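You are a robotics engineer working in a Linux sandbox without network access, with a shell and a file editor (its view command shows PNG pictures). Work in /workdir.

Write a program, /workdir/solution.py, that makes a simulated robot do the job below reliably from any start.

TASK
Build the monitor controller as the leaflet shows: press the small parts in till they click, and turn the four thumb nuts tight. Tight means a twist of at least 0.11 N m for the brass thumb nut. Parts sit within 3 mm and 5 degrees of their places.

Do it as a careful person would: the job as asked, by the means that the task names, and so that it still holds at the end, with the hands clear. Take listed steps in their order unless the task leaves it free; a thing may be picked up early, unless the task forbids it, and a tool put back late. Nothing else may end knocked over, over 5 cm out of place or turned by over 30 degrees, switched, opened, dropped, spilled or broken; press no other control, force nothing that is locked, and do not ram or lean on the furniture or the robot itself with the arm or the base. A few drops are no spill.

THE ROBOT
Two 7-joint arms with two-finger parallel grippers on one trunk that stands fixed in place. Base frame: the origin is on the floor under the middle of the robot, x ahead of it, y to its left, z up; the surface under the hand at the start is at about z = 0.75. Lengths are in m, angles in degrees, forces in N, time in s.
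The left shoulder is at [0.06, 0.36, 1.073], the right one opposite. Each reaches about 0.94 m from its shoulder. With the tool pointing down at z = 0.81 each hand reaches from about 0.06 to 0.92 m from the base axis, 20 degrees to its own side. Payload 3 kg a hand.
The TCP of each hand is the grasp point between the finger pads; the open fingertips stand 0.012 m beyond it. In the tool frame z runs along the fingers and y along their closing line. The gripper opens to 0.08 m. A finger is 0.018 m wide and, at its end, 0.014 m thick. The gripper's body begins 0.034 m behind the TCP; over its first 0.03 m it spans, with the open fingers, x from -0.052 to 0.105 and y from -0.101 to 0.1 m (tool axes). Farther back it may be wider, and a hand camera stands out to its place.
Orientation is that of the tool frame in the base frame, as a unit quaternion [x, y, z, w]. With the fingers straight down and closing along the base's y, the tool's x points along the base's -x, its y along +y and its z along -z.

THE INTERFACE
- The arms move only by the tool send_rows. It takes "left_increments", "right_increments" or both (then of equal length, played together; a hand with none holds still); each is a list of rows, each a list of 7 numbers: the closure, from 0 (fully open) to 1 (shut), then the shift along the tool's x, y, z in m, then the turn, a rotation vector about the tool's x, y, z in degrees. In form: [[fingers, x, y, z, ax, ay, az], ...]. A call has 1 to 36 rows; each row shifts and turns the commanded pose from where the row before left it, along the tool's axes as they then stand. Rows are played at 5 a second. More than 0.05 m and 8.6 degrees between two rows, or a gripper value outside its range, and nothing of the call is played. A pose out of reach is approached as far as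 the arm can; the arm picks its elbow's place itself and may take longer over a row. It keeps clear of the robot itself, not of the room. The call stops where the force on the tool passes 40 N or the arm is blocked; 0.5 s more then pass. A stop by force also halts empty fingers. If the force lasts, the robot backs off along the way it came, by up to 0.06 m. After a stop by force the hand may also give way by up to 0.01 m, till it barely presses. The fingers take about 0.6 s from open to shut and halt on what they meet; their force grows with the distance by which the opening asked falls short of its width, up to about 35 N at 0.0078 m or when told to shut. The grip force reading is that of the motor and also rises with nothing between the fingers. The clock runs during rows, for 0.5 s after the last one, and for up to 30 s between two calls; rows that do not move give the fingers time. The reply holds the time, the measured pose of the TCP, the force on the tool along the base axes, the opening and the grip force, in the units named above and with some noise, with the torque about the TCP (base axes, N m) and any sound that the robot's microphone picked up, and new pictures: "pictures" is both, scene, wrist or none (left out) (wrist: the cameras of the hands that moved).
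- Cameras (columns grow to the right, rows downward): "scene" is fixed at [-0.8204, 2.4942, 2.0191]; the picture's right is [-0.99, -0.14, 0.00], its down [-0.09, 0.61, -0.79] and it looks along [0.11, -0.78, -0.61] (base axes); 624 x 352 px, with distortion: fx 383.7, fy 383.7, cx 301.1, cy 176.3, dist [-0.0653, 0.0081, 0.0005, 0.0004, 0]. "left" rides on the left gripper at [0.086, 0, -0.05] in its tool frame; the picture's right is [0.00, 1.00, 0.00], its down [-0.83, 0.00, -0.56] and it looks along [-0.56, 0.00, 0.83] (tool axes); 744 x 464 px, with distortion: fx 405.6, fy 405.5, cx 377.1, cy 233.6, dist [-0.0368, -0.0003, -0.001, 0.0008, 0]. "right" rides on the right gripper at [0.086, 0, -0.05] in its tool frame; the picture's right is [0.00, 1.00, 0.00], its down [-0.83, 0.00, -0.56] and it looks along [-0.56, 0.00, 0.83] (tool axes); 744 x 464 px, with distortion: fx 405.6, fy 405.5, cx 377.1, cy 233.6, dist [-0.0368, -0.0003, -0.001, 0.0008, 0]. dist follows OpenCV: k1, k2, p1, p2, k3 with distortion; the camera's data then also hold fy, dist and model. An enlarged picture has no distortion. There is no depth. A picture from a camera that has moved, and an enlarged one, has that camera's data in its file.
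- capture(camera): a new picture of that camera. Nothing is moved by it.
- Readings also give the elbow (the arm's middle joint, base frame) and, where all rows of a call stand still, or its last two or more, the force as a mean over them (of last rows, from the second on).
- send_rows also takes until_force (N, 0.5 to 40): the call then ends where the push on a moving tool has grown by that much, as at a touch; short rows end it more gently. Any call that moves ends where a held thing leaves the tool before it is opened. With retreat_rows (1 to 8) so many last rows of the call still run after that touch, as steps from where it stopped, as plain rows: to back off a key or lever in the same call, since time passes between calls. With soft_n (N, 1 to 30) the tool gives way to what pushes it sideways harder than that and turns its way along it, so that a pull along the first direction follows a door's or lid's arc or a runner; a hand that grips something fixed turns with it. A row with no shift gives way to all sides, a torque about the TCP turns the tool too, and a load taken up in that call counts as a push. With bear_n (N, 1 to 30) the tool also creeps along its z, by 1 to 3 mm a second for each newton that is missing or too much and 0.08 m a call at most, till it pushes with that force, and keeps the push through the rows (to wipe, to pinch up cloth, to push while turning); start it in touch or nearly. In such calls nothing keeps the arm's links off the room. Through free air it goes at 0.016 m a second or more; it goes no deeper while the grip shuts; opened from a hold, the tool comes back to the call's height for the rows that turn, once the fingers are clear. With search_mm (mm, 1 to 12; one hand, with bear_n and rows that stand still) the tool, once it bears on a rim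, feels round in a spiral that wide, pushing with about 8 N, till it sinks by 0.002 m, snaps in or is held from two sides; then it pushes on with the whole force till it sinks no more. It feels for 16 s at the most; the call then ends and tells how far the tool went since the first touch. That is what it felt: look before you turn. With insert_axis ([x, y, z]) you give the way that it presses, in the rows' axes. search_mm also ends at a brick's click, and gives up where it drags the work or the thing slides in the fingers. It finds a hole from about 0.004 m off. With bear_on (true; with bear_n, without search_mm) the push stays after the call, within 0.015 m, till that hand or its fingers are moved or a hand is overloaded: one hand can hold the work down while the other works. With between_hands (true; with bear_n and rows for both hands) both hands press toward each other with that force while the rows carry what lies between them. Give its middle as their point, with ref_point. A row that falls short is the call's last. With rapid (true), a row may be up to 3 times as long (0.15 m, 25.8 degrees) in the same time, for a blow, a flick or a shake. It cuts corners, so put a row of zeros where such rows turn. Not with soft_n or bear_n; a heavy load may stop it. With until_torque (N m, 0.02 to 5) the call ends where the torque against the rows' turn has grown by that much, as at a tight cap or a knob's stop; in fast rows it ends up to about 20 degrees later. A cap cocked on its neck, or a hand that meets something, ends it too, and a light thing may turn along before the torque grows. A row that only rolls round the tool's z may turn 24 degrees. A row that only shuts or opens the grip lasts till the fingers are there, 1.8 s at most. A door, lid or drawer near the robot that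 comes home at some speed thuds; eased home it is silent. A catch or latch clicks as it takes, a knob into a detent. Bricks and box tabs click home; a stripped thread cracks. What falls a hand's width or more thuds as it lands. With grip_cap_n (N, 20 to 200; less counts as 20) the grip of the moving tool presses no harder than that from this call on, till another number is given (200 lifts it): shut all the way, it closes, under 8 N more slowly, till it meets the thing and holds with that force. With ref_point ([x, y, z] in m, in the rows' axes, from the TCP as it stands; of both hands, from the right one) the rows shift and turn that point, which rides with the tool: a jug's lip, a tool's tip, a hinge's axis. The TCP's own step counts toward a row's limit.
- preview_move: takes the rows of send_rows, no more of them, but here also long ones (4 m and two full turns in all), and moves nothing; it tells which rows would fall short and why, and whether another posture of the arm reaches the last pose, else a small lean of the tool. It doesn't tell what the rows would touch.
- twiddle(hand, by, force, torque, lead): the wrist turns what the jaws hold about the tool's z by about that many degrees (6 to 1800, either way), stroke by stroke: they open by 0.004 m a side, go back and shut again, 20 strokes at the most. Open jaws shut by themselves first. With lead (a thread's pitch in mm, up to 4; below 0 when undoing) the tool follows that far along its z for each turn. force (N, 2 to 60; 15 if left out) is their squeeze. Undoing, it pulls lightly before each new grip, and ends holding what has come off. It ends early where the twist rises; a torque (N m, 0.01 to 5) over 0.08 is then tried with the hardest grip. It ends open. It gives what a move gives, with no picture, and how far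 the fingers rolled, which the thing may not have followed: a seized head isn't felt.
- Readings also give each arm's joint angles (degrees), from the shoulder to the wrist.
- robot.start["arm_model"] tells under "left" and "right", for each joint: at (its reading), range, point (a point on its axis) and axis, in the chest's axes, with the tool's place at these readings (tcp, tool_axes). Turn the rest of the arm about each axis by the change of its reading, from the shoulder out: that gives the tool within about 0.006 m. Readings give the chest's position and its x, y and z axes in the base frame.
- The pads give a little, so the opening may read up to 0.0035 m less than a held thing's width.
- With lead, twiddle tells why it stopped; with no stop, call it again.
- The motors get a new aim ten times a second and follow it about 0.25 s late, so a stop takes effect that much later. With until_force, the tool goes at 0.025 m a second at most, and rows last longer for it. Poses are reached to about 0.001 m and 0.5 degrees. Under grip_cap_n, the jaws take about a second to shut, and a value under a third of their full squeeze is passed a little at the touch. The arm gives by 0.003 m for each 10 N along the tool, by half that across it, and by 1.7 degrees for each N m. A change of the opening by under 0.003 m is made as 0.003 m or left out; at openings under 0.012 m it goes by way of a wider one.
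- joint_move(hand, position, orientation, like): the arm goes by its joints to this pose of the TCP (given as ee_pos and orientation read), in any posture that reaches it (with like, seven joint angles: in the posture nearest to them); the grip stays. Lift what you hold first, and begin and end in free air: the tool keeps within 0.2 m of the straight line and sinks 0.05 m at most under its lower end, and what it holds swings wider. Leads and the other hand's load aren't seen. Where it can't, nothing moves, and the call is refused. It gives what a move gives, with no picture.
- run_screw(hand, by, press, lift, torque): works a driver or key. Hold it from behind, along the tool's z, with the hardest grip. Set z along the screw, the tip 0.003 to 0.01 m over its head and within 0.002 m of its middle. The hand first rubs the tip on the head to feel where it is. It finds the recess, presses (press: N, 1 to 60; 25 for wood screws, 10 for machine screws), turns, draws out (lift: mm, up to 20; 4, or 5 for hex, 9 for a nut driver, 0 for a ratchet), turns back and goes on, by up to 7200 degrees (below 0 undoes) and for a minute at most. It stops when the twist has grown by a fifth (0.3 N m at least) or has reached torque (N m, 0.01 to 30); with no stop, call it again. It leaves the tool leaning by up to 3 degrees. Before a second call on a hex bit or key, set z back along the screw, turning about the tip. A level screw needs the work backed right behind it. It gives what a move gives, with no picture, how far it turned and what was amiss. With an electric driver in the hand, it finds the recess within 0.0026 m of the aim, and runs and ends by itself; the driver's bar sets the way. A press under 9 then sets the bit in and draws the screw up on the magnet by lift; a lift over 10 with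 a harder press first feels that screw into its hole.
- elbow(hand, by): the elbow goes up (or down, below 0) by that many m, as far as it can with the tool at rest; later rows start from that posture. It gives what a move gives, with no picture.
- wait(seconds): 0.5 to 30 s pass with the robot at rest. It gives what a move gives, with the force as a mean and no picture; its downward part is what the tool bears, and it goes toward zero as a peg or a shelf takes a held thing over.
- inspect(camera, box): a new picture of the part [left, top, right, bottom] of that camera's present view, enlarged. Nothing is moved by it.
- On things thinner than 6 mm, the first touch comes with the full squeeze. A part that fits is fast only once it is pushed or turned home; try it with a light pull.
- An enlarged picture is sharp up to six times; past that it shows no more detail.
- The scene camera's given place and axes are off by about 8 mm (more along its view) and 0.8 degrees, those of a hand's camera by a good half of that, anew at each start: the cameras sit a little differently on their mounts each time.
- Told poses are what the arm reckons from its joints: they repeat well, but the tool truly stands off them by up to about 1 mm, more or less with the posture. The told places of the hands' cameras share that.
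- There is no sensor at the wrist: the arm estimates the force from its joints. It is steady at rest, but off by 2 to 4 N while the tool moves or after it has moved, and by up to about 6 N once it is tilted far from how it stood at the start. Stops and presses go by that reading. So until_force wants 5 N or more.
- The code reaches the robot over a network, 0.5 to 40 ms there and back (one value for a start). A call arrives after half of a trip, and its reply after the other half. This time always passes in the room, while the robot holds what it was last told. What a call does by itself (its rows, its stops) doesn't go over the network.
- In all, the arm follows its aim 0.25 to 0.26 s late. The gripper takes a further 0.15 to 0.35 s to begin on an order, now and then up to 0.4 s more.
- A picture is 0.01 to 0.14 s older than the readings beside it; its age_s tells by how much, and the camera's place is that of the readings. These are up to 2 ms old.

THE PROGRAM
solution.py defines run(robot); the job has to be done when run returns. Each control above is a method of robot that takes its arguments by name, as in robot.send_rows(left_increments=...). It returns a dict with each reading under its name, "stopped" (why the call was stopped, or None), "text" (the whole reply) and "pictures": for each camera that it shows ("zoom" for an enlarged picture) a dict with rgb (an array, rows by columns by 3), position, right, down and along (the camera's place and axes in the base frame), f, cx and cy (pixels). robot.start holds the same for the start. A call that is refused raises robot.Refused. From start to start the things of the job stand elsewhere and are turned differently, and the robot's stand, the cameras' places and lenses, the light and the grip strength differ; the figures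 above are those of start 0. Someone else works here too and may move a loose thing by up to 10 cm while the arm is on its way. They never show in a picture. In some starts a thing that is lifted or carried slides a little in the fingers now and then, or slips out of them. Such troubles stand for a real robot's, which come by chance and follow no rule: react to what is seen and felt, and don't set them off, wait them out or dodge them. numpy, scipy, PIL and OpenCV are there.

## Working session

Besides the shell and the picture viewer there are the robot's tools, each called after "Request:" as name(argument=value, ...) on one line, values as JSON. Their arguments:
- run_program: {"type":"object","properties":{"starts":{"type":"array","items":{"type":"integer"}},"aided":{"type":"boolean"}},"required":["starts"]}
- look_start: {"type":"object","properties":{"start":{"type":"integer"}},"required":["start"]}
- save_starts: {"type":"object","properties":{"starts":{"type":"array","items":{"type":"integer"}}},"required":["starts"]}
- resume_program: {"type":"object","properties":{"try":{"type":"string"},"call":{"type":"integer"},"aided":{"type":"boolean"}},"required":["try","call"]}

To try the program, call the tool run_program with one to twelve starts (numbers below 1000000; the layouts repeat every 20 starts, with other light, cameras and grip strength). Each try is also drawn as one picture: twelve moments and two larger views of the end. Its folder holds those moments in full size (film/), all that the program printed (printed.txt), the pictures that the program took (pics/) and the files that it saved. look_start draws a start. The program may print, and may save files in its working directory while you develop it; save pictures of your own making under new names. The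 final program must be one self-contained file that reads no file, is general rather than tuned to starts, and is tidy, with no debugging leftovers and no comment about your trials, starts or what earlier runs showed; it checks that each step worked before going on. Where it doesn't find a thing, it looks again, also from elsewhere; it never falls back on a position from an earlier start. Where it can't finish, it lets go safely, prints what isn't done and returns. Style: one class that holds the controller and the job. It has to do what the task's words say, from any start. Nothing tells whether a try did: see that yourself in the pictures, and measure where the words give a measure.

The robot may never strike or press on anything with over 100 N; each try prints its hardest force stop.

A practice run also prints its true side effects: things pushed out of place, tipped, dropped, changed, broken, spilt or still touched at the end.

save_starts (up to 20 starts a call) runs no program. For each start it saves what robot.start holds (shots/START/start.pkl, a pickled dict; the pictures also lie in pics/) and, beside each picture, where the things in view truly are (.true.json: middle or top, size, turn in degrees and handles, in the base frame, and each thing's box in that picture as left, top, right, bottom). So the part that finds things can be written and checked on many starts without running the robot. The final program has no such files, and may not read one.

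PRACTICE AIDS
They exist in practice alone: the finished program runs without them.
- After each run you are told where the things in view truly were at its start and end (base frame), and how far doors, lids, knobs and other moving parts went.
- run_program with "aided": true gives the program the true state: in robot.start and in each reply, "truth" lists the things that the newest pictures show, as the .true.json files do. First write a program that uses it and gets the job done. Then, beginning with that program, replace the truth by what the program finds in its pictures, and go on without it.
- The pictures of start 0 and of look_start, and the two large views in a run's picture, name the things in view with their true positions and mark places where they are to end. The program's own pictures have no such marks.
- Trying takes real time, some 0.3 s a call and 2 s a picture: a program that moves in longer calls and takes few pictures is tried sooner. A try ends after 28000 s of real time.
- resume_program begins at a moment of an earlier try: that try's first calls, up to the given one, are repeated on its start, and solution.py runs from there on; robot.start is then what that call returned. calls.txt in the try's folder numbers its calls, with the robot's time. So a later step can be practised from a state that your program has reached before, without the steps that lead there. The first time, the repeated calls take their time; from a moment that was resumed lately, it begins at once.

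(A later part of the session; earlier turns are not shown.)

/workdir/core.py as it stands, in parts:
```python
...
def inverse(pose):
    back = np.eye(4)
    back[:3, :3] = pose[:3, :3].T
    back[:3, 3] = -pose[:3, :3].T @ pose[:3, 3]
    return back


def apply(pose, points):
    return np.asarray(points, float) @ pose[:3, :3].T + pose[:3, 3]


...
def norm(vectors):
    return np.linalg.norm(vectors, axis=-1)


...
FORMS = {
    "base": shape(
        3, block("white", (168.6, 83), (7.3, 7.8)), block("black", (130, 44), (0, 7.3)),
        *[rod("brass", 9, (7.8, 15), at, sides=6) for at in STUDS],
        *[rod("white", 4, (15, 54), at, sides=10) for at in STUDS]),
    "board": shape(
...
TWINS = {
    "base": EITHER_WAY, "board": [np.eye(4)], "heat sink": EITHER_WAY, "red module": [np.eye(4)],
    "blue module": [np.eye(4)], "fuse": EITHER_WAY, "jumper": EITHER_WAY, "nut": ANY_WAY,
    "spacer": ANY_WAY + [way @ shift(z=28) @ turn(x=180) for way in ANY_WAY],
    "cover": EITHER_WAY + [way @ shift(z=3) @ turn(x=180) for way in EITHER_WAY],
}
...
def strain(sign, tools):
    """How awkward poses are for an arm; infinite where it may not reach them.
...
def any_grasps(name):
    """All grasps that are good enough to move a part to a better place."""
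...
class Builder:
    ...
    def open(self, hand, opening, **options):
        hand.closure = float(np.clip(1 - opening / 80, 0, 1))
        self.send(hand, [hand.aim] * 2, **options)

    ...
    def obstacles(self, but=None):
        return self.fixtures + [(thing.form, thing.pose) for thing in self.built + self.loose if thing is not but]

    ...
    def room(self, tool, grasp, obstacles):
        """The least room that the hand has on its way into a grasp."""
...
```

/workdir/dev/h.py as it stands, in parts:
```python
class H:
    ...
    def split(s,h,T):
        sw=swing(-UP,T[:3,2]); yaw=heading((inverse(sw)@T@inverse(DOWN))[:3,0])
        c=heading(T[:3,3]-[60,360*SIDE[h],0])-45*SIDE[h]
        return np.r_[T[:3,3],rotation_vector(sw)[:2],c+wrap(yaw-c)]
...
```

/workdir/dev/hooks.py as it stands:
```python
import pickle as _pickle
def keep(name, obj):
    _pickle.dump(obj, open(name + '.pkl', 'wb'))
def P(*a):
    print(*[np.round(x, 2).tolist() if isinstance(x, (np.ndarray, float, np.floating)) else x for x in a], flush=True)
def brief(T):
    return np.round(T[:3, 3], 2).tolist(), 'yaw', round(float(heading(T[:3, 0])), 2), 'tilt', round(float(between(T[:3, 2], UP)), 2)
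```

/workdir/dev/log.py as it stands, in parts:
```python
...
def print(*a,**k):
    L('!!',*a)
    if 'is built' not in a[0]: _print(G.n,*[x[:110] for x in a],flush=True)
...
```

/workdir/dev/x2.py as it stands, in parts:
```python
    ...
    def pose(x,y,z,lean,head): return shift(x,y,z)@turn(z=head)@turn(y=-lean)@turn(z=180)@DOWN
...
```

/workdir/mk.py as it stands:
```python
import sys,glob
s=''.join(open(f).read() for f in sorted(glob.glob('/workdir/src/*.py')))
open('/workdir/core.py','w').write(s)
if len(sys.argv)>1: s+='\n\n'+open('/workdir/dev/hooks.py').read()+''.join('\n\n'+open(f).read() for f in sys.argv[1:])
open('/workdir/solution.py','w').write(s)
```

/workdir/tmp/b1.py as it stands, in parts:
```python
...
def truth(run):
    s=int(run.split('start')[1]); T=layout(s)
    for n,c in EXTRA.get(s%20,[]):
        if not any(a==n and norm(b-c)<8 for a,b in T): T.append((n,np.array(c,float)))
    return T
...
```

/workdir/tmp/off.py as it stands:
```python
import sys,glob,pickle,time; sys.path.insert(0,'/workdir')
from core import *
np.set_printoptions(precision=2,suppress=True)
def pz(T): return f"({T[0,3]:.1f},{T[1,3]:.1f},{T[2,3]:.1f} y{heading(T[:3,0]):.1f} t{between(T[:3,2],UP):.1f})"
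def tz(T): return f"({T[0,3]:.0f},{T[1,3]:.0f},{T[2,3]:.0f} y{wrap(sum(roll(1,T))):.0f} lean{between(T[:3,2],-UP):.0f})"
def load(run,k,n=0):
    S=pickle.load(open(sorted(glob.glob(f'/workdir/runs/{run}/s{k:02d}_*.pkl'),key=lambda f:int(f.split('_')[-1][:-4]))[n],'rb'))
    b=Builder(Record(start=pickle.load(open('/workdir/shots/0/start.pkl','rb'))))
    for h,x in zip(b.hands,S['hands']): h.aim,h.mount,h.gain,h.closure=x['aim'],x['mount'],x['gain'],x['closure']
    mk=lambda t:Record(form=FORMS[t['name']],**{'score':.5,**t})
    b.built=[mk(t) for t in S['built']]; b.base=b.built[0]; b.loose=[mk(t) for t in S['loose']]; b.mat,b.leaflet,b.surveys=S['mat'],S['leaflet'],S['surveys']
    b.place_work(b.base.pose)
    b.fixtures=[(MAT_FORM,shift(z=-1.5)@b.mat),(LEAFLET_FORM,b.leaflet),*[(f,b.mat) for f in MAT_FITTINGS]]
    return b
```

```bash
cd /workdir && grep -n "=====" runs/061_start94/log.txt | head -30; awk '$1>=835 && $1<=900' runs/061_start94/log.txt | cut -c1-220
```

```text
3:  32 ===== board 1 sim 37.5 real 226
23: 120 ===== heat sink 2 sim 193.1 real 380
38: 156 ===== blue module 3 sim 245.6 real 440
62: 251 ===== red module 4 sim 381.7 real 597
80: 312 ===== fuse 5 sim 460.1 real 686
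83: 347 ===== fuse 5 sim 501.3 real 741
86: 376 ===== fuse 5 sim 557.0 real 800
106: 438 ===== jumper 6 sim 663.0 real 897
133: 545 ===== spacer 7 sim 818.5 real 1043
148: 584 ===== spacer 8 sim 861.6 real 1089
163: 619 ===== spacer 9 sim 903.6 real 1132
178: 653 ===== spacer 10 sim 943.2 real 1174
193: 690 ===== cover 11 sim 988.4 real 1224
208: 728 ===== nut 12 sim 1032.9 real 1271
218: 780 ===== nut 12 sim 1097.6 real 1325
238: 826 ===== nut 13 sim 1302.3 real 1693
258: 870 ===== nut 14 sim 1500.2 real 2044
282:1010 ===== nut 14 sim 1702.6 real 2221
302:1053 ===== nut 15 sim 1911.3 real 2565
327:1167 ===== nut 15 sim 2070.7 real 2700
352:1280 ===== nut 15 sim 2236.7 real 2829
376:1410 ===== nut 15 sim 2425.3 real 2973
401:1534 ===== nut 15 sim 2606.7 real 3118
417:1626 ===== nut 15 sim 2745.7 real 3228
439:1743 ===== nut 15 sim 2919.2 real 3370
463:1880 ===== nut 15 sim 3122.2 real 3526
472:1940 ===== nut 15 sim 3207.1 real 3594
496:2066 ===== nut 15 sim 3393.3 real 3749
 835 study nut 0.7 (574.3,-118.7,756.9 y-6.6 t1.2) moved [0.0, 0.0, -0.0] [-0.1, -0.1, -0.1] truth[-0.3, -0.4, 0.3] y-55.0 t0
 835 take nut right (574,-118,774 y68 lean1) cost 2.9 touch 24 room 6.5
 839 take nut 0.68 (574.2,-118.6,756.9 y-157.2 t1.2) moved [-0.2, 0.1, 0.0] [-0.0, -0.0, -0.0] truth[-0.1, -0.5, 0.3] y-55.0 t0
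 842   held 16.9 of 18.5 miss [0.4, 0.0, 0.7]
 844 sight_load nut 0.63 (574.3,-118.8,781.8 y68.0 t1.2) moved [0.0, 0.0, -0.0] [-0.1, 0.1, 0.0] truth[-0.2, -0.3, 0.5] y-55.0 t0
 844 insert right width 16.9
 847 sight_load nut 0.59 (611.5,3.9,845.2 y77.7 t0.2) moved [0.0, 0.0, -0.0] [-0.0, -0.1, -0.0] truth[-0.5, 0.1, 0.1] y-45.0 t1
 848 sight_work base 0.56 (614.2,31.8,757.0 y32.1 t0.0) moved [0.3, -0.9, -0.0] [-0.0, -0.0, -0.1] truth[-0.2, 0.2, 0.0] y32.0 t0
 851 sight_load nut 0.59 (549.2,17.0,819.9 y77.2 t0.2) moved [0.0, 0.0, -0.0] [-0.1, -0.0, -0.0] truth[-0.3, 0.0, 0.3] y-46.0 t1
 852 sight_work base 0.56 (614.2,31.9,757.0 y32.2 t0.0) moved [0.0, 0.1, 0.0] [0.0, 0.0, 0.1] truth[-0.2, 0.1, -0.0] y32.0 t0
 854 feel insert touch left [-0.3, 0.4, 6.2] F [-1.0, 0.9, 2.2] h 4.2
 855   in (549,18,827 y78 lean0) False
 858 twiddle [548.9, 17.1, 825.7] ['fingers rolled: 720.0', 'strokes: 5'] [-0.11, 0.02, 0.17]
 860 twiddle [548.5, 17.1, 825.0] ['fingers rolled: 720.0', 'strokes: 5'] [0.06, -0.01, 0.08]
 862 twiddle [549.6, 16.3, 821.2] ['fingers rolled: 720.0', 'strokes: 5'] [-0.11, -0.01, 0.12]
 864 STOP twiddle the twist at the wrist rose to the torque asked for
 864 twiddle [549.7, 15.9, 821.0] ['fingers rolled: 41.0', 'strokes: 2'] [0.18, 0.21, 0.02]
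 869 sight_work base 0.3 (614.5,31.2,757.0 y32.6 t0.0) moved [-0.6, 0.7, -0.0] [-0.0, -0.0, 0.4] truth[-0.5, -0.2, 0.0] y33.0 t0
 870 confirm nut 0.64 (549.6,15.7,804.4 y32.6 t0.2) moved [-0.0, -0.2, -0.2] [0.1, -0.2, -0.0] truth[0.4, 0.3, 0.8] y-70.0 t0
 870 ===== nut 14 sim 1500.2 real 2044
 881 study nut 0.59 (512.8,-38.4,768.5 y-13.9 t179.4) moved [-0.0, -0.0, 0.1] [0.0, -0.3, -0.0] truth[0.1, -0.7, 0.2] y30.0 t180
 881 take nut left (511,-44,776 y-108 lean1) cost 1.4 touch 24 room 6.3
 891 take nut 0.6 (512.5,-39.5,768.5 y101.9 t179.4) moved [-0.3, -1.1, 0.1] [-0.1, 0.0, -0.0] truth[0.4, 0.5, 0.3] y30.0 t180
 894   held 7.9 of 9.0 miss [0.2, 0.0, 0.7]
 896 sight_load nut 0.63 (512.4,-38.6,792.6 y71.6 t179.1) moved [0.1, 0.0, -0.0] [-0.0, -0.8, 0.0] truth[-0.4, 0.7, 0.2] y30.0 t180
```

```bash
cd /workdir && awk '$1>=728 && $1<=790' runs/061_start94/log.txt | cut -c1-200; echo ...; awk '$1>=896 && $1<=1030' runs/061_start94/log.txt | cut -c1-200; echo; echo 85; awk '$1>=630 && $1<=900' runs/061_start85/log.txt | cut -c1-220
```

```text
 728 confirm cover 0.5 (616.3,33.0,800.9 y33.0 t0.2) moved [-0.1, 0.0, -0.7] [0.2, -0.0, -0.1] truth[-0.3, 0.0, 0.6] y33.0 t0
 728 ===== nut 12 sim 1032.9 real 1271
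 740 study nut 0.74 (486.1,-32.5,757.0 y-13.8 t0.8) moved [0.0, 0.0, -0.0] [0.1, 0.0, -0.2] truth[-0.0, -0.4, 0.2] y121.0 t0
 740 take nut right (486,-33,774 y76 lean1) cost 2.9 touch 24 room 4.6
 744 take nut 0.72 (486.1,-32.4,756.9 y-59.0 t0.8) moved [-0.0, 0.1, 0.1] [0.0, 0.0, -0.0] truth[-0.0, -0.6, 0.3] y121.0 t0
 747   held 17.3 of 18.5 miss [-0.1, 0.0, 0.1]
 749 sight_load nut 0.62 (485.6,-32.7,781.9 y76.0 t0.4) moved [0.0, 0.0, -0.1] [-0.1, 0.7, 0.0] truth[0.4, -0.3, 0.4] y121.0 t0
 749 insert right width 17.3
 750 STOP send_rows stopped in row 4 (right hand): the held thing left the tool; the commanded pose is now the measured one
 750 !! Trouble with the nut: stopped in row 4 (right hand): the held thing left the tool; the commanded pose is now the measured one
 780 stock 8 s (616.8,33.0,757.0 y32.9 t0.0) nut[687,-120,763]0.74 nut[574,-119,763]0.71 nut[513,-38,763]0.66 nut[449,-187,762]0.60
 780 ===== nut 12 sim 1097.6 real 1325
 788 study nut 0.74 (686.8,-119.7,757.6 y2.9 t0.6) moved [0.0, -0.0, -0.0] [-0.2, 0.2, 0.0] truth[0.2, -0.3, -0.4] y51.0 t0
 788 take nut right (687,-120,774 y30 lean1) cost 2.9 touch 24 room 6.7
...
 896 sight_load nut 0.63 (512.4,-38.6,792.6 y71.6 t179.1) moved [0.1, 0.0, -0.0] [-0.0, -0.8, 0.0] truth[-0.4, 0.7, 0.2] y30.0 t180
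 901 feel set_down touch left [-0.2, 0.1, 1.5] F [0.8, 0.7, -0.3] 
 903 set down (448,-21,804 y-90 lean1)
 914 study nut 0.58 (448.1,-14.1,769.1 y-2.2 t179.0) moved [-0.2, -0.1, 0.4] [0.7, -0.4, 0.0] truth[-0.2, 0.0, -0.3] y49.0 t180
 914 take nut left (447,-20,776 y-99 lean1) cost 1.4 touch 24 room 6.4
 923 take nut 0.61 (448.2,-15.0,768.5 y141.2 t179.1) moved [0.0, -0.8, 0.1] [-0.1, 0.0, -0.0] truth[-0.2, 0.9, 0.2] y49.0 t180
 926   held 7.9 of 9.0 miss [0.5, 0.0, 0.6]
 928 sight_load nut 0.63 (448.2,-14.1,792.7 y81.2 t179.7) moved [0.2, 0.0, 0.0] [0.0, -0.8, 0.0] truth[-0.2, 1.1, 0.1] y50.0 t180
 932 feel set_down touch left [0.2, 0.5, 1.8] F [-0.2, 0.1, -0.1] 
 934 set down (449,-22,804 y-90 lean1)
 947 study nut 0.59 (448.6,-13.9,768.8 y-0.8 t179.3) moved [-0.1, -0.1, 0.2] [0.1, -0.4, -0.1] truth[0.3, -0.1, -0.1] y59.0 t180
 947 take nut left (449,-19,776 y-90 lean1) cost 1.4 touch 24 room 5.0
 956 take nut 0.6 (448.8,-14.7,768.5 y104.5 t179.3) moved [0.1, -0.7, 0.1] [-0.1, 0.0, -0.0] truth[0.1, 0.6, 0.3] y59.0 t180
 959   held 7.6 of 9.0 miss [0.1, 0.0, 0.4]
 961 sight_load nut 0.61 (448.4,-14.3,792.9 y89.7 t179.3) moved [0.0, -0.0, 0.1] [-0.0, -0.7, 0.0] truth[-0.4, 0.3, -0.2] y60.0 t180
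 967 set down (449,-22,803 y-90 lean1)
 981 study nut 0.58 (448.7,-14.5,769.5 y91.7 t178.6) moved [-0.0, -0.0, 0.0] [-0.3, 0.0, 0.2] truth[0.4, -0.3, -0.8] y61.0 t180
 981 !! Trouble with the nut: there is no way to grasp the nut
1010 stock 15 s (614.6,31.4,757.0 y32.7 t0.0) nut[449,-187,762]0.58 nut[449,-15,763]0.52
1010 ===== nut 14 sim 1702.6 real 2221
1016 study nut 0.74 (449.3,-186.4,757.2 y-6.3 t1.2) moved [-0.0, -0.0, -0.0] [0.0, -0.1, 0.1] truth[-0.2, -0.5, 0.0] y-131.0 t0
1016 take nut right (449,-187,774 y82 lean1) cost 4.8 touch 24 room 0.8
1020 take nut 0.7 (449.3,-186.4,756.9 y-37.7 t1.1) moved [0.0, 0.0, 0.0] [-0.1, 0.0, -0.0] truth[-0.2, -0.5, 0.3] y-131.0 t0
1023   held 16.9 of 18.5 miss [0.7, 0.0, 0.1]
1025 sight_load nut 0.63 (448.7,-187.1,781.6 y82.5 t0.5) moved [-0.1, 0.0, -0.2] [-0.0, 1.0, 0.0] truth[0.4, -0.9, 0.6] y-131.0 t0
1025 insert right width 16.9
1030 sight_load nut 0.59 (615.2,61.6,846.3 y77.9 t0.5) moved [0.1, -0.0, -0.0] [-0.1, 0.5, 0.0] truth[-0.3, 0.4, -0.1] y-136.0 t1

85
 630 sight_load nut 0.68 (713.8,-81.7,781.7 y64.8 t0.7) moved [0.1, -0.0, -0.1] [-0.0, 0.3, 0.0] truth[-0.8, 0.6, 0.6] y-137.0 t0
 630 insert right width 16.3
 636 sight_load nut 0.66 (530.7,113.4,845.8 y92.4 t0.5) moved [0.1, 0.0, -0.1] [-0.0, -0.3, 0.0] truth[-0.7, -0.3, 0.4] y-110.0 t1
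 637 sight_work base 0.52 (570.1,55.1,757.0 y-132.9 t0.0) moved [0.7, 0.5, -0.0] [-0.0, 0.0, -0.1] truth[-1.1, -0.1, 0.0] y47.0 t0
 640 sight_load nut 0.57 (596.6,114.2,820.8 y91.9 t1.2) moved [1.7, 0.1, 0.4] [-1.0, -0.7, 0.0] truth[-0.6, 1.9, -1.5] y-110.0 t1
 641 sight_work base 0.46 (570.0,55.0,757.0 y-132.9 t0.0) moved [-0.1, -0.2, -0.0] [0.0, 0.0, 0.0] truth[-1.0, 0.0, 0.0] y47.0 t0
 643 feel insert touch left [0.1, 0.3, 10.0] F [0.1, -1.8, 1.2] h 8.0
 645 push 12 2.5 calls 2 [0.2, -2.7, 1.0] (595,116,827 y92 lean1) h 4.9
 646   in (595,116,828 y92 lean1) False
 649 STOP twiddle the grip shut on nothing
 649 twiddle [594.9, 111.7, 829.0] ['fingers rolled: 240.0', 'strokes: 2'] [0.16, 0.08, -0.05]
 652 !! Trouble with the nut: the right hand doesn't get to where it should
 686 stock 11 s (573.8,62.1,757.0 y-131.6 t0.0) nut[635,-179,763]0.77 nut[736,-231,763]0.76 nut[734,-179,763]0.75 nut[601,108,809]0.67
 686 ===== nut 12 sim 920.1 real 1326
 692 study nut 0.73 (634.7,-178.2,757.2 y1.4 t0.6) moved [-0.1, -0.0, 0.1] [0.1, -0.3, 0.0] truth[-0.7, 0.2, 0.0] y-168.0 t0
 692 take nut right (635,-178,774 y62 lean1) cost 6.1 touch 24 room 6.7
 697 take nut 0.68 (634.9,-177.8,756.9 y-72.8 t0.6) moved [0.2, 0.4, 0.1] [-0.0, 0.0, 0.0] truth[-0.8, -0.2, 0.3] y-168.0 t0
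 700   held 17.4 of 18.5 miss [-0.1, 0.0, -0.1]
 702 sight_load nut 0.67 (635.3,-178.3,781.1 y62.3 t0.6) moved [0.1, 0.0, -0.1] [0.0, 0.7, -0.0] truth[-1.2, 0.2, 0.1] y-168.0 t0
 702 insert right width 17.4
 706 sight_load nut 0.64 (533.9,120.2,846.3 y93.6 t0.2) moved [0.1, 0.0, -0.1] [-0.0, 0.1, 0.0] truth[-1.0, -0.1, -0.1] y-137.0 t1
 707 sight_work base 0.5 (572.6,61.1,757.0 y-131.7 t0.0) moved [-1.1, -1.0, -0.0] [-0.0, 0.0, -0.1] truth[-0.6, 0.9, 0.0] y48.0 t0
 710 sight_load nut 0.65 (597.8,123.4,821.2 y93.5 t0.1) moved [0.1, 0.0, -0.1] [-0.0, 0.1, 0.0] truth[-0.8, -0.4, 0.1] y-137.0 t1
 711 sight_work base 0.43 (572.8,61.3,757.0 y-131.7 t0.0) moved [0.1, 0.2, -0.0] [-0.0, -0.0, 0.0] truth[-0.8, 0.7, 0.0] y48.0 t0
 713 feel insert touch left [-0.2, 0.6, 7.1] F [-0.7, -0.1, 2.0] h 5.1
 714   in (598,123,827 y93 lean1) False
 717 twiddle [599.6, 123.4, 828.1] ['fingers rolled: 720.0', 'strokes: 5'] [-0.03, 0.13, 0.0]
 719 twiddle [599.7, 123.8, 824.7] ['fingers rolled: 720.0', 'strokes: 5'] [0.09, 0.17, -0.13]
 721 twiddle [598.2, 123.4, 824.1] ['fingers rolled: 720.0', 'strokes: 5'] [-0.06, 0.13, 0.0]
 723 STOP twiddle the twist at the wrist rose to the torque asked for
 723 twiddle [598.4, 123.1, 821.7] ['fingers rolled: 45.0', 'strokes: 2'] [-0.11, 0.18, -0.09]
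 728 sight_work base 0.59 (572.4,61.8,757.0 y-132.0 t0.0) moved [-0.7, 0.9, -0.0] [-0.0, -0.0, -0.3] truth[-0.4, 0.2, 0.0] y48.0 t0
 729 confirm nut 0.7 (598.2,123.2,804.7 y-131.9 t0.2) moved [0.0, -0.1, 0.1] [0.1, 0.1, 0.0] truth[-0.2, -0.2, 0.5] y-128.0 t0
 729 ===== nut 13 sim 1128.3 real 1737
 739 study nut 0.77 (735.9,-230.1,757.0 y0.3 t0.8) moved [-0.0, -0.0, 0.1] [0.2, -0.5, 0.1] truth[-0.9, 0.2, 0.2] y-113.0 t0
 739 take nut right (736,-230,774 y55 lean1) cost 3.3 touch 24 room 6.7
 743 take nut 0.71 (736.1,-229.8,756.9 y-65.4 t0.8) moved [0.2, 0.4, 0.1] [-0.0, 0.0, 0.0] truth[-1.0, -0.2, 0.3] y-113.0 t0
 746   held 17.0 of 18.5 miss [-0.2, 0.0, 0.3]
 748 sight_load nut 0.67 (736.7,-229.8,781.8 y54.5 t0.3) moved [0.2, 0.0, -0.1] [-0.0, 0.3, -0.0] truth[-0.7, -0.2, 0.5] y-112.0 t0
 748 insert right width 17.0
 752 sight_load nut 0.66 (575.5,57.9,845.1 y122.8 t0.2) moved [0.1, 0.0, -0.1] [0.1, 0.3, -0.0] truth[-0.5, 0.1, 0.1] y-44.0 t0
 753 sight_work base 0.54 (572.5,62.2,757.0 y-132.2 t0.0) moved [0.1, 0.4, -0.0] [0.0, -0.0, -0.2] truth[-0.5, -0.2, 0.0] y48.0 t0
 756 sight_load nut 0.65 (630.8,93.3,819.9 y122.8 t0.1) moved [0.1, 0.0, -0.1] [0.0, 0.4, -0.0] truth[-0.8, -0.4, 0.3] y-44.0 t0
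 757 sight_work base 0.5 (572.4,61.9,757.0 y-132.2 t0.0) moved [-0.1, -0.3, -0.0] [0.0, -0.0, -0.0] truth[-0.4, 0.1, 0.0] y48.0 t0
 759 feel insert touch left [-0.1, 0.4, 5.5] F [1.0, 0.7, -0.5] h 3.5
 760   in (631,94,825 y123 lean1) False
 763 twiddle [631.2, 92.8, 824.6] ['fingers rolled: 720.0', 'strokes: 5'] [0.0, 0.23, -0.05]
 765 twiddle [630.8, 92.7, 824.0] ['fingers rolled: 720.0', 'strokes: 5'] [0.12, 0.25, -0.02]
 767 twiddle [632.2, 93.7, 820.7] ['fingers rolled: 720.0', 'strokes: 5'] [0.02, 0.06, 0.01]
 769 STOP twiddle the twist at the wrist rose to the torque asked for
 769 twiddle [631.3, 93.6, 820.7] ['fingers rolled: 41.0', 'strokes: 2'] [0.03, 0.37, 0.09]
 774 sight_work base 0.49 (574.0,61.2,757.0 y-131.8 t0.0) moved [1.3, -0.2, -0.0] [0.0, -0.0, 0.4] truth[-1.0, 0.8, 0.0] y48.0 t0
 775 confirm nut 0.66 (632.4,93.4,805.0 y-131.8 t0.1) moved [-0.0, -0.1, 0.4] [0.0, -0.1, -0.0] truth[-1.4, 0.6, 0.3] y-70.0 t0
 775 ===== nut 14 sim 1327.6 real 2068
 785 study nut 0.77 (733.8,-179.3,757.1 y-13.6 t0.9) moved [-0.0, -0.0, 0.1] [-0.2, -0.8, -0.0] truth[-0.7, 0.2, 0.1] y-45.0 t0
 785 take nut right (734,-179,774 y66 lean1) cost 2.9 touch 24 room 6.5
 789 take nut 0.71 (734.0,-179.0,756.9 y-98.9 t0.9) moved [0.2, 0.3, 0.1] [0.0, -0.0, 0.0] truth[-0.9, -0.0, 0.3] y-45.0 t0
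 792   held 16.3 of 18.5 miss [0.2, 0.0, -0.3]
 794 sight_load nut 0.68 (734.2,-179.6,782.1 y66.2 t0.9) moved [0.2, 0.0, -0.1] [-0.1, 0.4, 0.0] truth[-1.1, 0.5, 0.1] y-46.0 t0
 794 insert right width 16.3
 795 STOP send_rows stopped in row 4 (right hand): the held thing left the tool; the commanded pose is now the measured one
 795 !! Trouble with the nut: stopped in row 4 (right hand): the held thing left the tool; the commanded pose is now the measured one
 823 stock 10 s (573.9,61.6,757.0 y-131.8 t0.0) nut[780,-177,754]0.64 nut[693,127,763]0.63
 823 ===== nut 14 sim 1388.2 real 2120
 830 study nut 0.66 (783.0,-181.5,753.6 y-134.7 t50.4) moved [-0.0, -0.0, 0.0] [-0.0, -0.0, 0.0] truth[-0.9, 0.4, -0.3] y60.0 t50
 830 !! Trouble with the nut: there is no way to grasp the nut
 856 stock 16 s (573.7,61.9,757.0 y-131.8 t0.0) nut[693,127,762]0.66 nut[780,-178,757]0.55
 856 ===== nut 14 sim 1440.6 real 2175
 865 study nut 0.6 (692.7,126.9,768.9 y2.7 t179.2) moved [-0.1, 0.1, 0.3] [-0.2, -0.5, 0.0] truth[-0.8, 0.2, -0.2] y-172.0 t180
 865 take nut left (697,124,776 y-33 lean1) cost 1.5 touch 24 room 7.0
 869 take nut 0.63 (692.9,126.4,768.5 y72.3 t179.2) moved [0.2, -0.4, 0.1] [-0.0, -0.0, 0.0] truth[-1.0, 0.6, 0.3] y-172.0 t180
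 872   held 7.8 of 9.0 miss [0.8, 0.0, 0.6]
 875 sight_load nut 0.56 (693.9,128.7,793.9 y147.2 t178.6) moved [0.0, 0.0, -0.0] [-0.0, -0.4, -0.0] truth[-1.0, 0.4, -0.1] y-172.0 t179
 880 feel set_down touch left [0.2, 0.8, 1.6] F [1.0, -0.7, 1.9] 
 882 set down (469,-52,804 y-90 lean0)
 893 study nut 0.59 (469.6,-43.8,768.8 y-1.4 t179.3) moved [-0.1, -0.1, 0.3] [0.2, -0.3, 0.1] truth[-0.6, -0.2, -0.1] y130.0 t180
 893 take nut right (469,-49,776 y82 lean1) cost 1.4 touch 24 room 8
 897 take nut 0.62 (469.5,-43.8,768.4 y126.9 t179.3) moved [-0.1, 0.0, 0.0] [0.1, 0.0, 0.0] truth[-0.5, -0.3, 0.3] y130.0 t180
 900   held 8.1 of 9.0 miss [0.3, 0.0, 0.7]
```

```bash
cd /workdir && cat > tmp/slides.py <<'E'
import glob,re,numpy as np
for f in sorted(glob.glob('/workdir/runs/0[456]*/log.txt')):
    if int(f.split('/')[3][:3])<53: continue
    prev=None
    for l in open(f):
        m=re.match(r' *(\d+) sight_load (.*?) (0\.\d+) \((.*?)\) moved (\[.*?\]) (\[.*?\]) truth(\[.*?\])',l)
        if ' held ' in l or '=====' in l: prev=None
        if m:
            mv,rot,tr=(np.array(eval(m[i])) for i in (5,6,7))
            if prev is not None and (np.linalg.norm(mv)>0.9 or abs(tr[2]-prev[2])>1.1 or np.linalg.norm(rot)>3.5): print(f.split('/')[3],m[1],m[2],m[3],'mv',mv,'rot',rot,'dtruth',(tr-prev).round(1),m[4].split(' ',1)[1])
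            prev=tr
E
python3 tmp/slides.py
```

```text
053_start40 249 red module 0.62 mv [-0.8  0.1 -0.4] rot [-0.1 -0.4 -0.1] dtruth [ 0.5 -0.5  0.5] y90.0 t0.1
053_start41 330 fuse 0.31 mv [-1.  -0.1  0. ] rot [ 0.2  1.1 -0. ] dtruth [-0.5 -0.2  0.3] y19.5 t1.1
053_start41 491 spacer 0.35 mv [-1.2  0.1  0.7] rot [-0.1  0.6 -0. ] dtruth [-0.9  0.7  0.7] y-37.4 t0.9
053_start41 620 nut 0.52 mv [ 2.5  0.2 -0. ] rot [-1.  -0.6  0. ] dtruth [ 0.1  0.5 -0.5] y80.0 t1.0
053_start41 620 nut 0.65 mv [ 2.8 -0.   0.1] rot [ 0.1  1.8 -0. ] dtruth [-0.1  0.3  0. ] y80.0 t1.9
053_start41 635 nut 0.48 mv [-2.6 -0.1 -0.1] rot [-0.5 -1.1 -0.2] dtruth [-0.4 -2.4  2.2] y79.4 t1.3
053_start41 635 nut 0.58 mv [-3.3 -0.  -0.1] rot [ 0.   0.1 -0. ] dtruth [ 0.  -0.8  0. ] y79.2 t0.1
053_start41 686 nut 0.28 mv [-0.  0. -0.] rot [ 0.  -0.1  0. ] dtruth [ 1.6 -2.1  1.3] y-116.5 t51.9
053_start41 686 nut 0.35 mv [-2.4 -0.1  2.5] rot [ 1.5 -8.8  1.4] dtruth [0.2 3.5 0.1] y-111.7 t44.6
053_start41 706 nut 0.55 mv [-0.3 -0.1 -0.2] rot [-0.1 -1.1 -0. ] dtruth [ 0.1  0.5 -1.9] y79.4 t1.3
053_start41 823 nut 0.6 mv [1.5 0.1 0. ] rot [0.1 0.  0. ] dtruth [-0.4 -1.6 -0.5] y-85.5 t0.2
053_start41 828 nut 0.47 mv [-2.9 -0.2 -0.1] rot [-0.5 -0.9 -0.2] dtruth [-0.6  3.   2.1] y-84.7 t0.4
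053_start41 828 nut 0.53 mv [-3.3 -0.1 -0.2] rot [-0.  2. -0.] dtruth [-0.1  0.4  0. ] y-84.9 t2.7
053_start41 882 nut 0.68 mv [1.2 0.  0. ] rot [0.1 0.6 0. ] dtruth [-0.8  0.5 -0.7] y94.5 t0.2
053_start41 887 nut 0.26 mv [-2.  -0.1 -0.1] rot [-0.5 -0.7 -0.2] dtruth [ 0.4 -2.4  3.2] y95.6 t1.3
053_start41 887 nut 0.54 mv [-3.7 -0.1 -0.1] rot [ 0.  -4.4  0. ] dtruth [ 0.1 -1.7 -0.1] y95.4 t4.9
053_start41 1052 nut 0.62 mv [ 0.5 -0.   0. ] rot [ 0.1 -1.1  0. ] dtruth [ 0.3  1.6 -1.5] y64.6 t1.4
053_start42 186 blue module 0.2 mv [0.  0.  0.1] rot [ 0.   0.3 -0. ] dtruth [-1.5  0.9 -1.4] y0.1 t52.6
053_start42 186 blue module 0.56 mv [0.  0.  2.3] rot [-0.  -0.  -0.1] dtruth [ 0.7 -1.5  1.4] y0.3 t52.2
053_start42 368 jumper 0.43 mv [-0.1  0.   0. ] rot [ 0.  -0.   0.1] dtruth [ 0.3  0.  -1.2] y-0.1 t52.3
053_start43 208 board 0.36 mv [ 1.6  0.1 -0.2] rot [-0.1  0.3  0.3] dtruth [ 0.8 -0.2 -0.3] y-18.3 t13.8
053_start43 212 board 0.35 mv [ 0.9  0.1 -0.4] rot [-0.1  0.6  0.3] dtruth [ 0.4 -0.7 -0.5] y-54.0 t0.6
053_start43 216 board 0.34 mv [ 0.9  0.1 -0.5] rot [-0.1  0.7  0.3] dtruth [ 0.4 -0.7 -0.5] y-54.1 t0.7
053_start43 221 board 0.37 mv [ 3.1  0.2 -0. ] rot [-0.1  3.9  0.3] dtruth [ 1.6 -2.4  0. ] y-54.2 t3.6
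053_start43 226 board 0.28 mv [-2.3 -0.  -0.1] rot [-0.3 -0.4 -0.1] dtruth [-1.1  2.   0.7] y-53.0 t0.8
053_start43 425 board 0.35 mv [-0.2 -0.  -0. ] rot [-0.  -0.2  0.1] dtruth [-0.8 -0.4 -1.9] y-53.6 t0.1
053_start43 434 board 0.31 mv [-0.3 -0.1 -0. ] rot [ 0.   0.2 -0. ] dtruth [ 0.3 -0.5  2.8] y-53.2 t0.2
053_start43 434 board 0.42 mv [5.8 0.3 0. ] rot [-1.4  0.4  0.1] dtruth [-3.4  5.1  0.1] y-53.3 t1.3
053_start51 356 jumper 0.52 mv [-1.2 -0.   0.8] rot [ 0.1 -0.9 -0.2] dtruth [-0.1 -1.3 -0.3] y0.4 t51.3
053_start51 720 cover 0.37 mv [-0.9  0.  -0.1] rot [-0.   0.3  0. ] dtruth [ 0.   0.8 -0.3] y-99.8 t0.3
053_start51 763 nut 0.6 mv [1.8 0.1 0. ] rot [ 0.   0.5 -0. ] dtruth [ 0.6 -1.6 -0.7] y-70.6 t0.4
053_start51 768 nut 0.51 mv [-2.  -0.1 -0.1] rot [-0.5 -2.3 -0.2] dtruth [-0.6  2.9  1.5] y-70.4 t2.7
053_start53 386 jumper 0.49 mv [-1.   0.   0.6] rot [ 0.  -0.4 -0.1] dtruth [-0.1 -1.  -0.2] y0.0 t51.8
053_start54 214 blue module 0.43 mv [-0.8  0.   0.5] rot [-0.1 -0.6 -0.1] dtruth [ 0.   0.7 -0.4] y166.4 t33.0
053_start54 361 fuse 0.33 mv [-0.9 -0.3  0.8] rot [ 0.3  0.3 -0.1] dtruth [-0.8 -0.5  0.8] y32.7 t0.9
053_start54 365 fuse 0.31 mv [-1.  -0.1  0.7] rot [0.4 0.3 0.1] dtruth [-0.8 -0.4  0.8] y32.7 t0.9
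053_start54 455 jumper 0.35 mv [-1.4 -0.1  1. ] rot [ 0.  -1.1  0.1] dtruth [ 0.1  1.4 -0.8] y-14.0 t32.7
053_start55 383 fuse 0.33 mv [-1.  0.  1.] rot [ 0.1  0.8 -0.1] dtruth [-0.9  0.7  0.6] y-32.8 t0.5
053_start55 387 fuse 0.36 mv [-1.1 -0.   0.7] rot [ 0.1  0.1 -0.1] dtruth [-0.8  0.5  0.5] y-32.6 t0.2
053_start55 729 fuse 0.26 mv [ 0.3  0.4 -1.1] rot [-1.1  4.4  1. ] dtruth [-0.3 -0.6 -0.8] y-91.6 t11.9
053_start55 787 fuse 0.26 mv [ 1.6  0.3 -1.1] rot [0.7 6.1 1.3] dtruth [ 0.4 -1.6 -1. ] y-76.8 t8.2
053_start55 855 fuse 0.36 mv [-0.9  0.   0.6] rot [ 0.1  0.4 -0.1] dtruth [-0.3  0.8  0.3] y-75.4 t12.4
053_start56 173 blue module 0.54 mv [ 0.  0. -0.] rot [ 0.  -0.3 -0.2] dtruth [-0.4 -2.  -1.5] y0.5 t51.5
053_start56 192 blue module 0.48 mv [-0.2 -0.   0. ] rot [-0.2 -0.2 -0. ] dtruth [1.6 1.4 1.2] y-1.8 t1.3
053_start56 387 fuse 0.55 mv [-0.  -0.  -0.1] rot [-0.1 -0.   0. ] dtruth [-1.1 -2.4 -2.2] y-179.8 t52.1
053_start56 406 fuse 0.34 mv [-1.6  0.1  2. ] rot [ 0.1  1.6 -0.1] dtruth [-1.9  0.1  1.8] y-1.9 t1.1
053_start56 448 jumper 0.32 mv [ 1.3  0.  -0.1] rot [-0.8 -1.8 -0.2] dtruth [-1.2  1.1 -2. ] y-179.2 t50.7
053_start56 448 jumper 0.56 mv [ 0.4 -0.1  2.2] rot [ 0. -2.  0.] dtruth [ 0.4 -2.2  0.9] y179.9 t50.6
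053_start56 649 cover 0.38 mv [-0.3  0.  -0. ] rot [-0.   0.4  0.1] dtruth [0.4 0.8 1.3] y-2.1 t0.4
054_start55 383 fuse 0.32 mv [-0.8 -0.3  0.4] rot [ 0.2  1.1 -0.1] dtruth [-0.5  0.4  0.4] y-33.0 t0.3
054_start55 388 fuse 0.34 mv [-1.  -0.1  0.6] rot [0.4 0.  0.1] dtruth [-0.7  0.5  0.5] y-33.1 t0.4
058_start55 383 fuse 0.33 mv [-0.5 -0.5  0.6] rot [ 0.4  0.5 -0.1] dtruth [-0.4  0.4  0.5] y-32.7 t0.5
058_start55 387 fuse 0.36 mv [-0.7 -0.2  0.7] rot [ 0.5  0.4 -0. ] dtruth [-0.6  0.5  0.5] y-32.8 t0.5
059_start55 383 fuse 0.33 mv [-0.5 -0.4  0.8] rot [ 0.2  0.9 -0.1] dtruth [-0.6  0.4  0.6] y-32.8 t0.8
059_start55 387 fuse 0.34 mv [-0.7 -0.2  0.8] rot [ 0.3  1.1 -0.1] dtruth [-0.7  0.4  0.7] y-33.1 t0.8
060_start62 223 red module 0.38 mv [-0.3  0.  -0.1] rot [-0.   0.8  0. ] dtruth [0.1 0.1 1.2] y37.0 t0.9
060_start63 267 fuse 0.35 mv [-1.1  0.   1.1] rot [ 0.  -0.2  0.2] dtruth [-1.4  0.3  0.1] y78.5 t62.8
060_start63 673 cover 0.38 mv [1.2 0.  0.3] rot [-0.   0.2  0. ] dtruth [ 0.6 -1.   0.1] y-54.5 t0.6
060_start63 814 nut 0.64 mv [ 0.2 -0.  -0.1] rot [-0.   0.3  0. ] dtruth [-0.4  0.6  1.2] y81.2 t0.5
060_start64 340 fuse 0.36 mv [-0.1  0.  -0.1] rot [ 0.1 -1.  -0.2] dtruth [ 0.2 -0.3 -1.3] y-166.2 t32.3
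060_start64 441 jumper 0.38 mv [-1.1 -0.   0.7] rot [-0.  -0.6 -0. ] dtruth [-0.1  1.1 -0.2] y-179.9 t52.1
060_start64 536 spacer 0.3 mv [ 0.8  0.  -1.1] rot [ 0.1 -1.9 -0. ] dtruth [ 1.2 -0.6  0. ] y-24.1 t1.9
060_start64 719 nut 0.62 mv [ 0.1 -0.  -0.1] rot [ 0.  0. -0.] dtruth [-0.2 -0.4 -1.2] y74.5 t0.1
060_start64 907 nut 0.6 mv [ 0.  0. -0.] rot [0.1 0.  0. ] dtruth [ 0.4 -0.1 -1.4] y60.0 t0.5
060_start68 275 red module 0.66 mv [-0. -0.  0.] rot [-0.1  0.3  0.1] dtruth [-0.2 -0.2 -1.8] y145.3 t41.5
060_start68 298 red module 0.62 mv [-0.8 -0.1 -0.2] rot [-0.1 -0.1 -0.2] dtruth [ 0.8 -1.7  2. ] y94.7 t0.5
060_start68 335 fuse 0.34 mv [-0.1  0.  -0.2] rot [-0.  -1.4  0.1] dtruth [-0.7  0.1 -1.3] y-123.6 t29.6
060_start68 415 jumper 0.55 mv [-1.1  0.1  0.7] rot [-0.2 -0.5 -0.2] dtruth [-0.1 -0.9 -0.6] y15.9 t41.1
060_start70 421 jumper 0.48 mv [-0.9  0.   0.6] rot [-0.1 -0.5 -0.1] dtruth [-0.1  1.  -0.2] y-180.0 t51.7
060_start70 584 spacer 0.27 mv [-0.3  0.1 -0.3] rot [-0.1 -4.2 -0.1] dtruth [-0.3  0.  -0.8] y-179.6 t86.1
060_start70 917 nut 0.59 mv [ 0.   0.  -0.1] rot [ 0.   0.1 -0. ] dtruth [-0.2 -0.2 -1.2] y-73.4 t0.1
060_start72 470 jumper 0.52 mv [-1.4 -0.1  1. ] rot [ 0.2 -0.7 -0.1] dtruth [-0.2 -1.5 -0.2] y-0.0 t51.5
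060_start77 478 jumper 0.43 mv [-1.3  0.   0.9] rot [-0.1 -0.8 -0.1] dtruth [-0.2  1.4 -0.3] y180.0 t51.8
060_start77 680 cover 0.39 mv [-0.4  0.3  1.6] rot [-0.3 -0.8  0.3] dtruth [-0.4  0.4  1.3] y-89.1 t1.2
060_start78 322 fuse 0.6 mv [-0.2 -0.  -0.1] rot [0.5 0.3 0. ] dtruth [-0.2  0.7 -1.3] y-93.0 t1.1
060_start78 781 nut 0.39 mv [ 0.9 -0.  -0.3] rot [-0.  -5.6  0. ] dtruth [0.2 0.7 0.5] y115.6 t39.1
060_start78 802 nut 0.62 mv [ 0.1  0.1 -0.9] rot [-0.5 -3.2  0.2] dtruth [-0.6 -1.6 -1.9] y-63.7 t3.0
061_start80 63 board 0.41 mv [-2.  -0.2 -0.7] rot [-0.3 -0.6 -0.2] dtruth [ 0.4  2.  -3.7] y90.3 t0.4
061_start80 63 board 0.74 mv [-0.7 -0.2  2.6] rot [ 0.5 -4.2 -0.2] dtruth [ 0.1 -1.3  3.4] y90.2 t4.1
061_start80 334 fuse 0.49 mv [ 0.1 -0.   0.1] rot [-0.   0.3 -0. ] dtruth [1.3 1.6 1.4] y90.0 t0.1
061_start85 305 fuse 0.38 mv [-0.2 -0.  -0.2] rot [ 0.1 -1.  -0.1] dtruth [-1.3  0.4 -1.4] y14.0 t32.3
061_start85 385 jumper 0.34 mv [-1.  -0.   0.7] rot [-0.1 -0.6 -0.2] dtruth [ 0.1 -1.  -0.6] y-166.1 t33.0
061_start85 640 nut 0.57 mv [1.7 0.1 0.4] rot [-1.  -0.7  0. ] dtruth [ 0.1  2.2 -1.9] y91.9 t1.2
061_start85 1166 nut 0.62 mv [-0.9 -0.   2.9] rot [-0.   2.9 -0. ] dtruth [-0.3 -1.1  2.8] y-100.7 t177.5
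061_start86 541 cover 0.34 mv [-1.3 -0.2  1.9] rot [ 0.2 -1.1 -0.2] dtruth [0.2 0.8 1.8] y-89.4 t12.0
061_start86 549 cover 0.32 mv [ 0. -0.  0.] rot [0. 0. 0.] dtruth [-0.5  0.4 -1.4] y-46.6 t0.4
061_start86 549 cover 0.33 mv [ 0.8 -0.1  0.4] rot [ 0.1  1.2 -0.3] dtruth [ 0.6 -0.5  0.3] y-46.6 t1.6
061_start87 399 fuse 0.48 mv [-0.1  0.  -0.1] rot [-0.1  0.2  0. ] dtruth [-0.9 -0.1 -1.6] y89.6 t0.2
061_start87 495 jumper 0.53 mv [ 0.7  0.  -0.6] rot [-0.1 -0.1 -0.2] dtruth [ 0.   0.6 -0.6] y90.9 t0.3
061_start89 394 fuse 0.33 mv [-0.6 -0.3  0.8] rot [ 0.4  0.7 -0.2] dtruth [0.1 0.8 0.4] y-96.1 t0.7
061_start89 600 spacer 0.2 mv [-0.1  0.  -0.3] rot [ 0.   3.7 -0. ] dtruth [0.1 0.  0.1] y-17.9 t3.4
061_start89 682 spacer 0.26 mv [0.1 0.  0. ] rot [-0.1  0.6  0. ] dtruth [ 0.6 -0.2 -1.5] y53.4 t0.7
061_start89 682 spacer 0.38 mv [2.5 0.  0.4] rot [-0.8  3.2 -0.9] dtruth [1.4 1.9 0.9] y54.5 t3.3
061_start91 364 jumper 0.49 mv [-1.  -0.   0.6] rot [ 0.  -0.6  0.1] dtruth [-0.1 -1.  -0.2] y0.4 t51.2
061_start93 442 jumper 0.46 mv [-1.3 -0.   0.9] rot [ 0.2 -0.7 -0. ] dtruth [-0.2 -1.4 -0.3] y179.9 t51.7
061_start94 404 fuse 0.36 mv [-0.3  0.  -0.3] rot [ 0.1  0.1 -0.1] dtruth [ 0.1 -0.6 -1.2] y165.9 t33.3
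061_start94 424 fuse 0.31 mv [-1.2 -0.3  0.6] rot [ 0.5  0.3 -0.1] dtruth [-1.  -0.5  0.5] y33.3 t1.0
061_start95 401 fuse 0.54 mv [0.1 0.  0.1] rot [ 0.4 -0.1  0.1] dtruth [-0.2  0.1 -1.7] y138.8 t0.2
061_start96 337 fuse 0.36 mv [-1.1  0.1  0.8] rot [-0.3 -0.3 -0. ] dtruth [-1.1  0.   0.5] y-2.6 t0.2
061_start96 848 nut 0.57 mv [ 2.  -0.1  0.3] rot [ 0.   1.4 -0.1] dtruth [-1.2  0.  -1.2] y-92.4 t88.7
061_start96 895 nut 0.46 mv [ 5.1  0.5 -2.7] rot [-1.3 -6.6  0.1] dtruth [1.4 5.5 1.1] y112.6 t47.4
061_start96 969 nut 0.4 mv [ 1.4 -0.1 -0.1] rot [ 0.  -6.4 -0.1] dtruth [0.2 1.5 0. ] y78.0 t81.8
061_start96 1036 nut 0.36 mv [ 0.1 -0.   0. ] rot [-0.   0.3 -0. ] dtruth [0.5 1.  1.2] y117.0 t52.6
```

```bash
cd /workdir && python3 mk.py && cd tmp && cat > d1.py <<'E'
from off import *
b=load('061_start85',14,1)
print(pz(b.mat),pz(b.leaflet))
t=Record(name='nut',form=FORMS['nut'],pose=None)
for x in b.loose: print(x.name,pz(x.pose),apply(inverse(b.mat),apply(x.pose,x.form.middle)),x.pose[:3,2])
t=b.loose[0]
t0=time.time(); gs=any_grasps('nut'); print(len(gs),time.time()-t0)
poses=t.pose@np.array(TWINS['nut'])
res=[]
names=['mat','leaflet','f1','f2','f3','f4']+[x.name for x in b.built+b.loose if x is not t]
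for h in b.hands:
  for g in gs:
    T=poses@g.approach; s=strain(h.sign,T)
    for k in np.flatnonzero(s<8):
        res.append((s[k]+g.cost,h,g,T[k]))
res.sort(key=lambda r:r[0]); print(len(res))
out=[]
for c,h,g,T in res[:1500]:
    r=[b.room(T,g,[o]) for o in b.obstacles(t)[:2]]
    out.append((min(r),c,r,tz(T),g.touch,g.width))
out.sort(key=lambda o:-o[0])
for o in out[:10]: print(o)
E
python3 d1.py; ls ../runs/061_start85 | grep -E "o08(2|3)"
```

```text
(598.9,44.6,757.0 y0.0 t0.0) (799.3,35.5,750.1 y-2.1 t27.0)
nut (780.9,-178.4,748.0 y0.7 t13.7) [ 181.02 -222.01   -3.36] [-0.16  0.17  0.97]
nut (692.8,127.1,768.3 y8.4 t180.0) [93.87 82.43  5.53] [ 0. -0. -1.]
4992 1.6255764961242676
12288
(np.float64(4.743925862119681), np.float64(2.779206583629256), [np.float64(4.743925862119681), np.float64(4.743925862119681)], '(780,-176,768 y19 lean21)', np.int64(24), np.float64(18.5))
(np.float64(4.743925862119681), np.float64(2.7792065836292563), [np.float64(4.743925862119681), np.float64(4.743925862119681)], '(780,-176,768 y19 lean21)', np.int64(24), np.float64(18.5))
(np.float64(3.315465396561308), np.float64(2.650349276355719), [np.float64(3.315465396561308), np.float64(3.315465396561308)], '(772,-177,766 y1 lean9)', np.int64(24), np.float64(18.5))
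(np.float64(3.315465396561308), np.float64(2.650349276355719), [np.float64(3.315465396561308), np.float64(3.315465396561308)], '(772,-177,766 y1 lean9)', np.int64(24), np.float64(18.5))
(np.float64(2.9246225100968104), np.float64(2.4031575207999154), [np.float64(2.9246225100968104), np.float64(2.9246225100968104)], '(781,-176,766 y19 lean21)', np.int64(34), np.float64(18.5))
(np.float64(2.9246225100968104), np.float64(2.403157520799916), [np.float64(2.9246225100968104), np.float64(2.9246225100968104)], '(781,-176,766 y19 lean21)', np.int64(34), np.float64(18.5))
(np.float64(2.2611150045373734), np.float64(2.6737002808698516), [np.float64(2.2611150045373734), np.float64(2.2611150045373734)], '(778,-177,765 y1 lean9)', np.int64(24), np.float64(18.5))
(np.float64(2.2611150045373734), np.float64(2.6737002808698516), [np.float64(2.2611150045373734), np.float64(2.2611150045373734)], '(778,-177,765 y1 lean9)', np.int64(24), np.float64(18.5))
(np.float64(1.929032089765549), np.float64(2.2793561595829432), [np.float64(1.929032089765549), np.float64(1.9718254322202142)], '(781,-175,766 y33 lean18)', np.int64(34), np.float64(18.5))
(np.float64(1.9290320897655473), np.float64(2.2793561595829432), [np.float64(1.9290320897655473), np.float64(1.9718254322202142)], '(781,-175,766 y33 lean18)', np.int64(34), np.float64(18.5))
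o0823_stock0.jpg
o0823_stock4.jpg
o0830_study_nut.jpg
```

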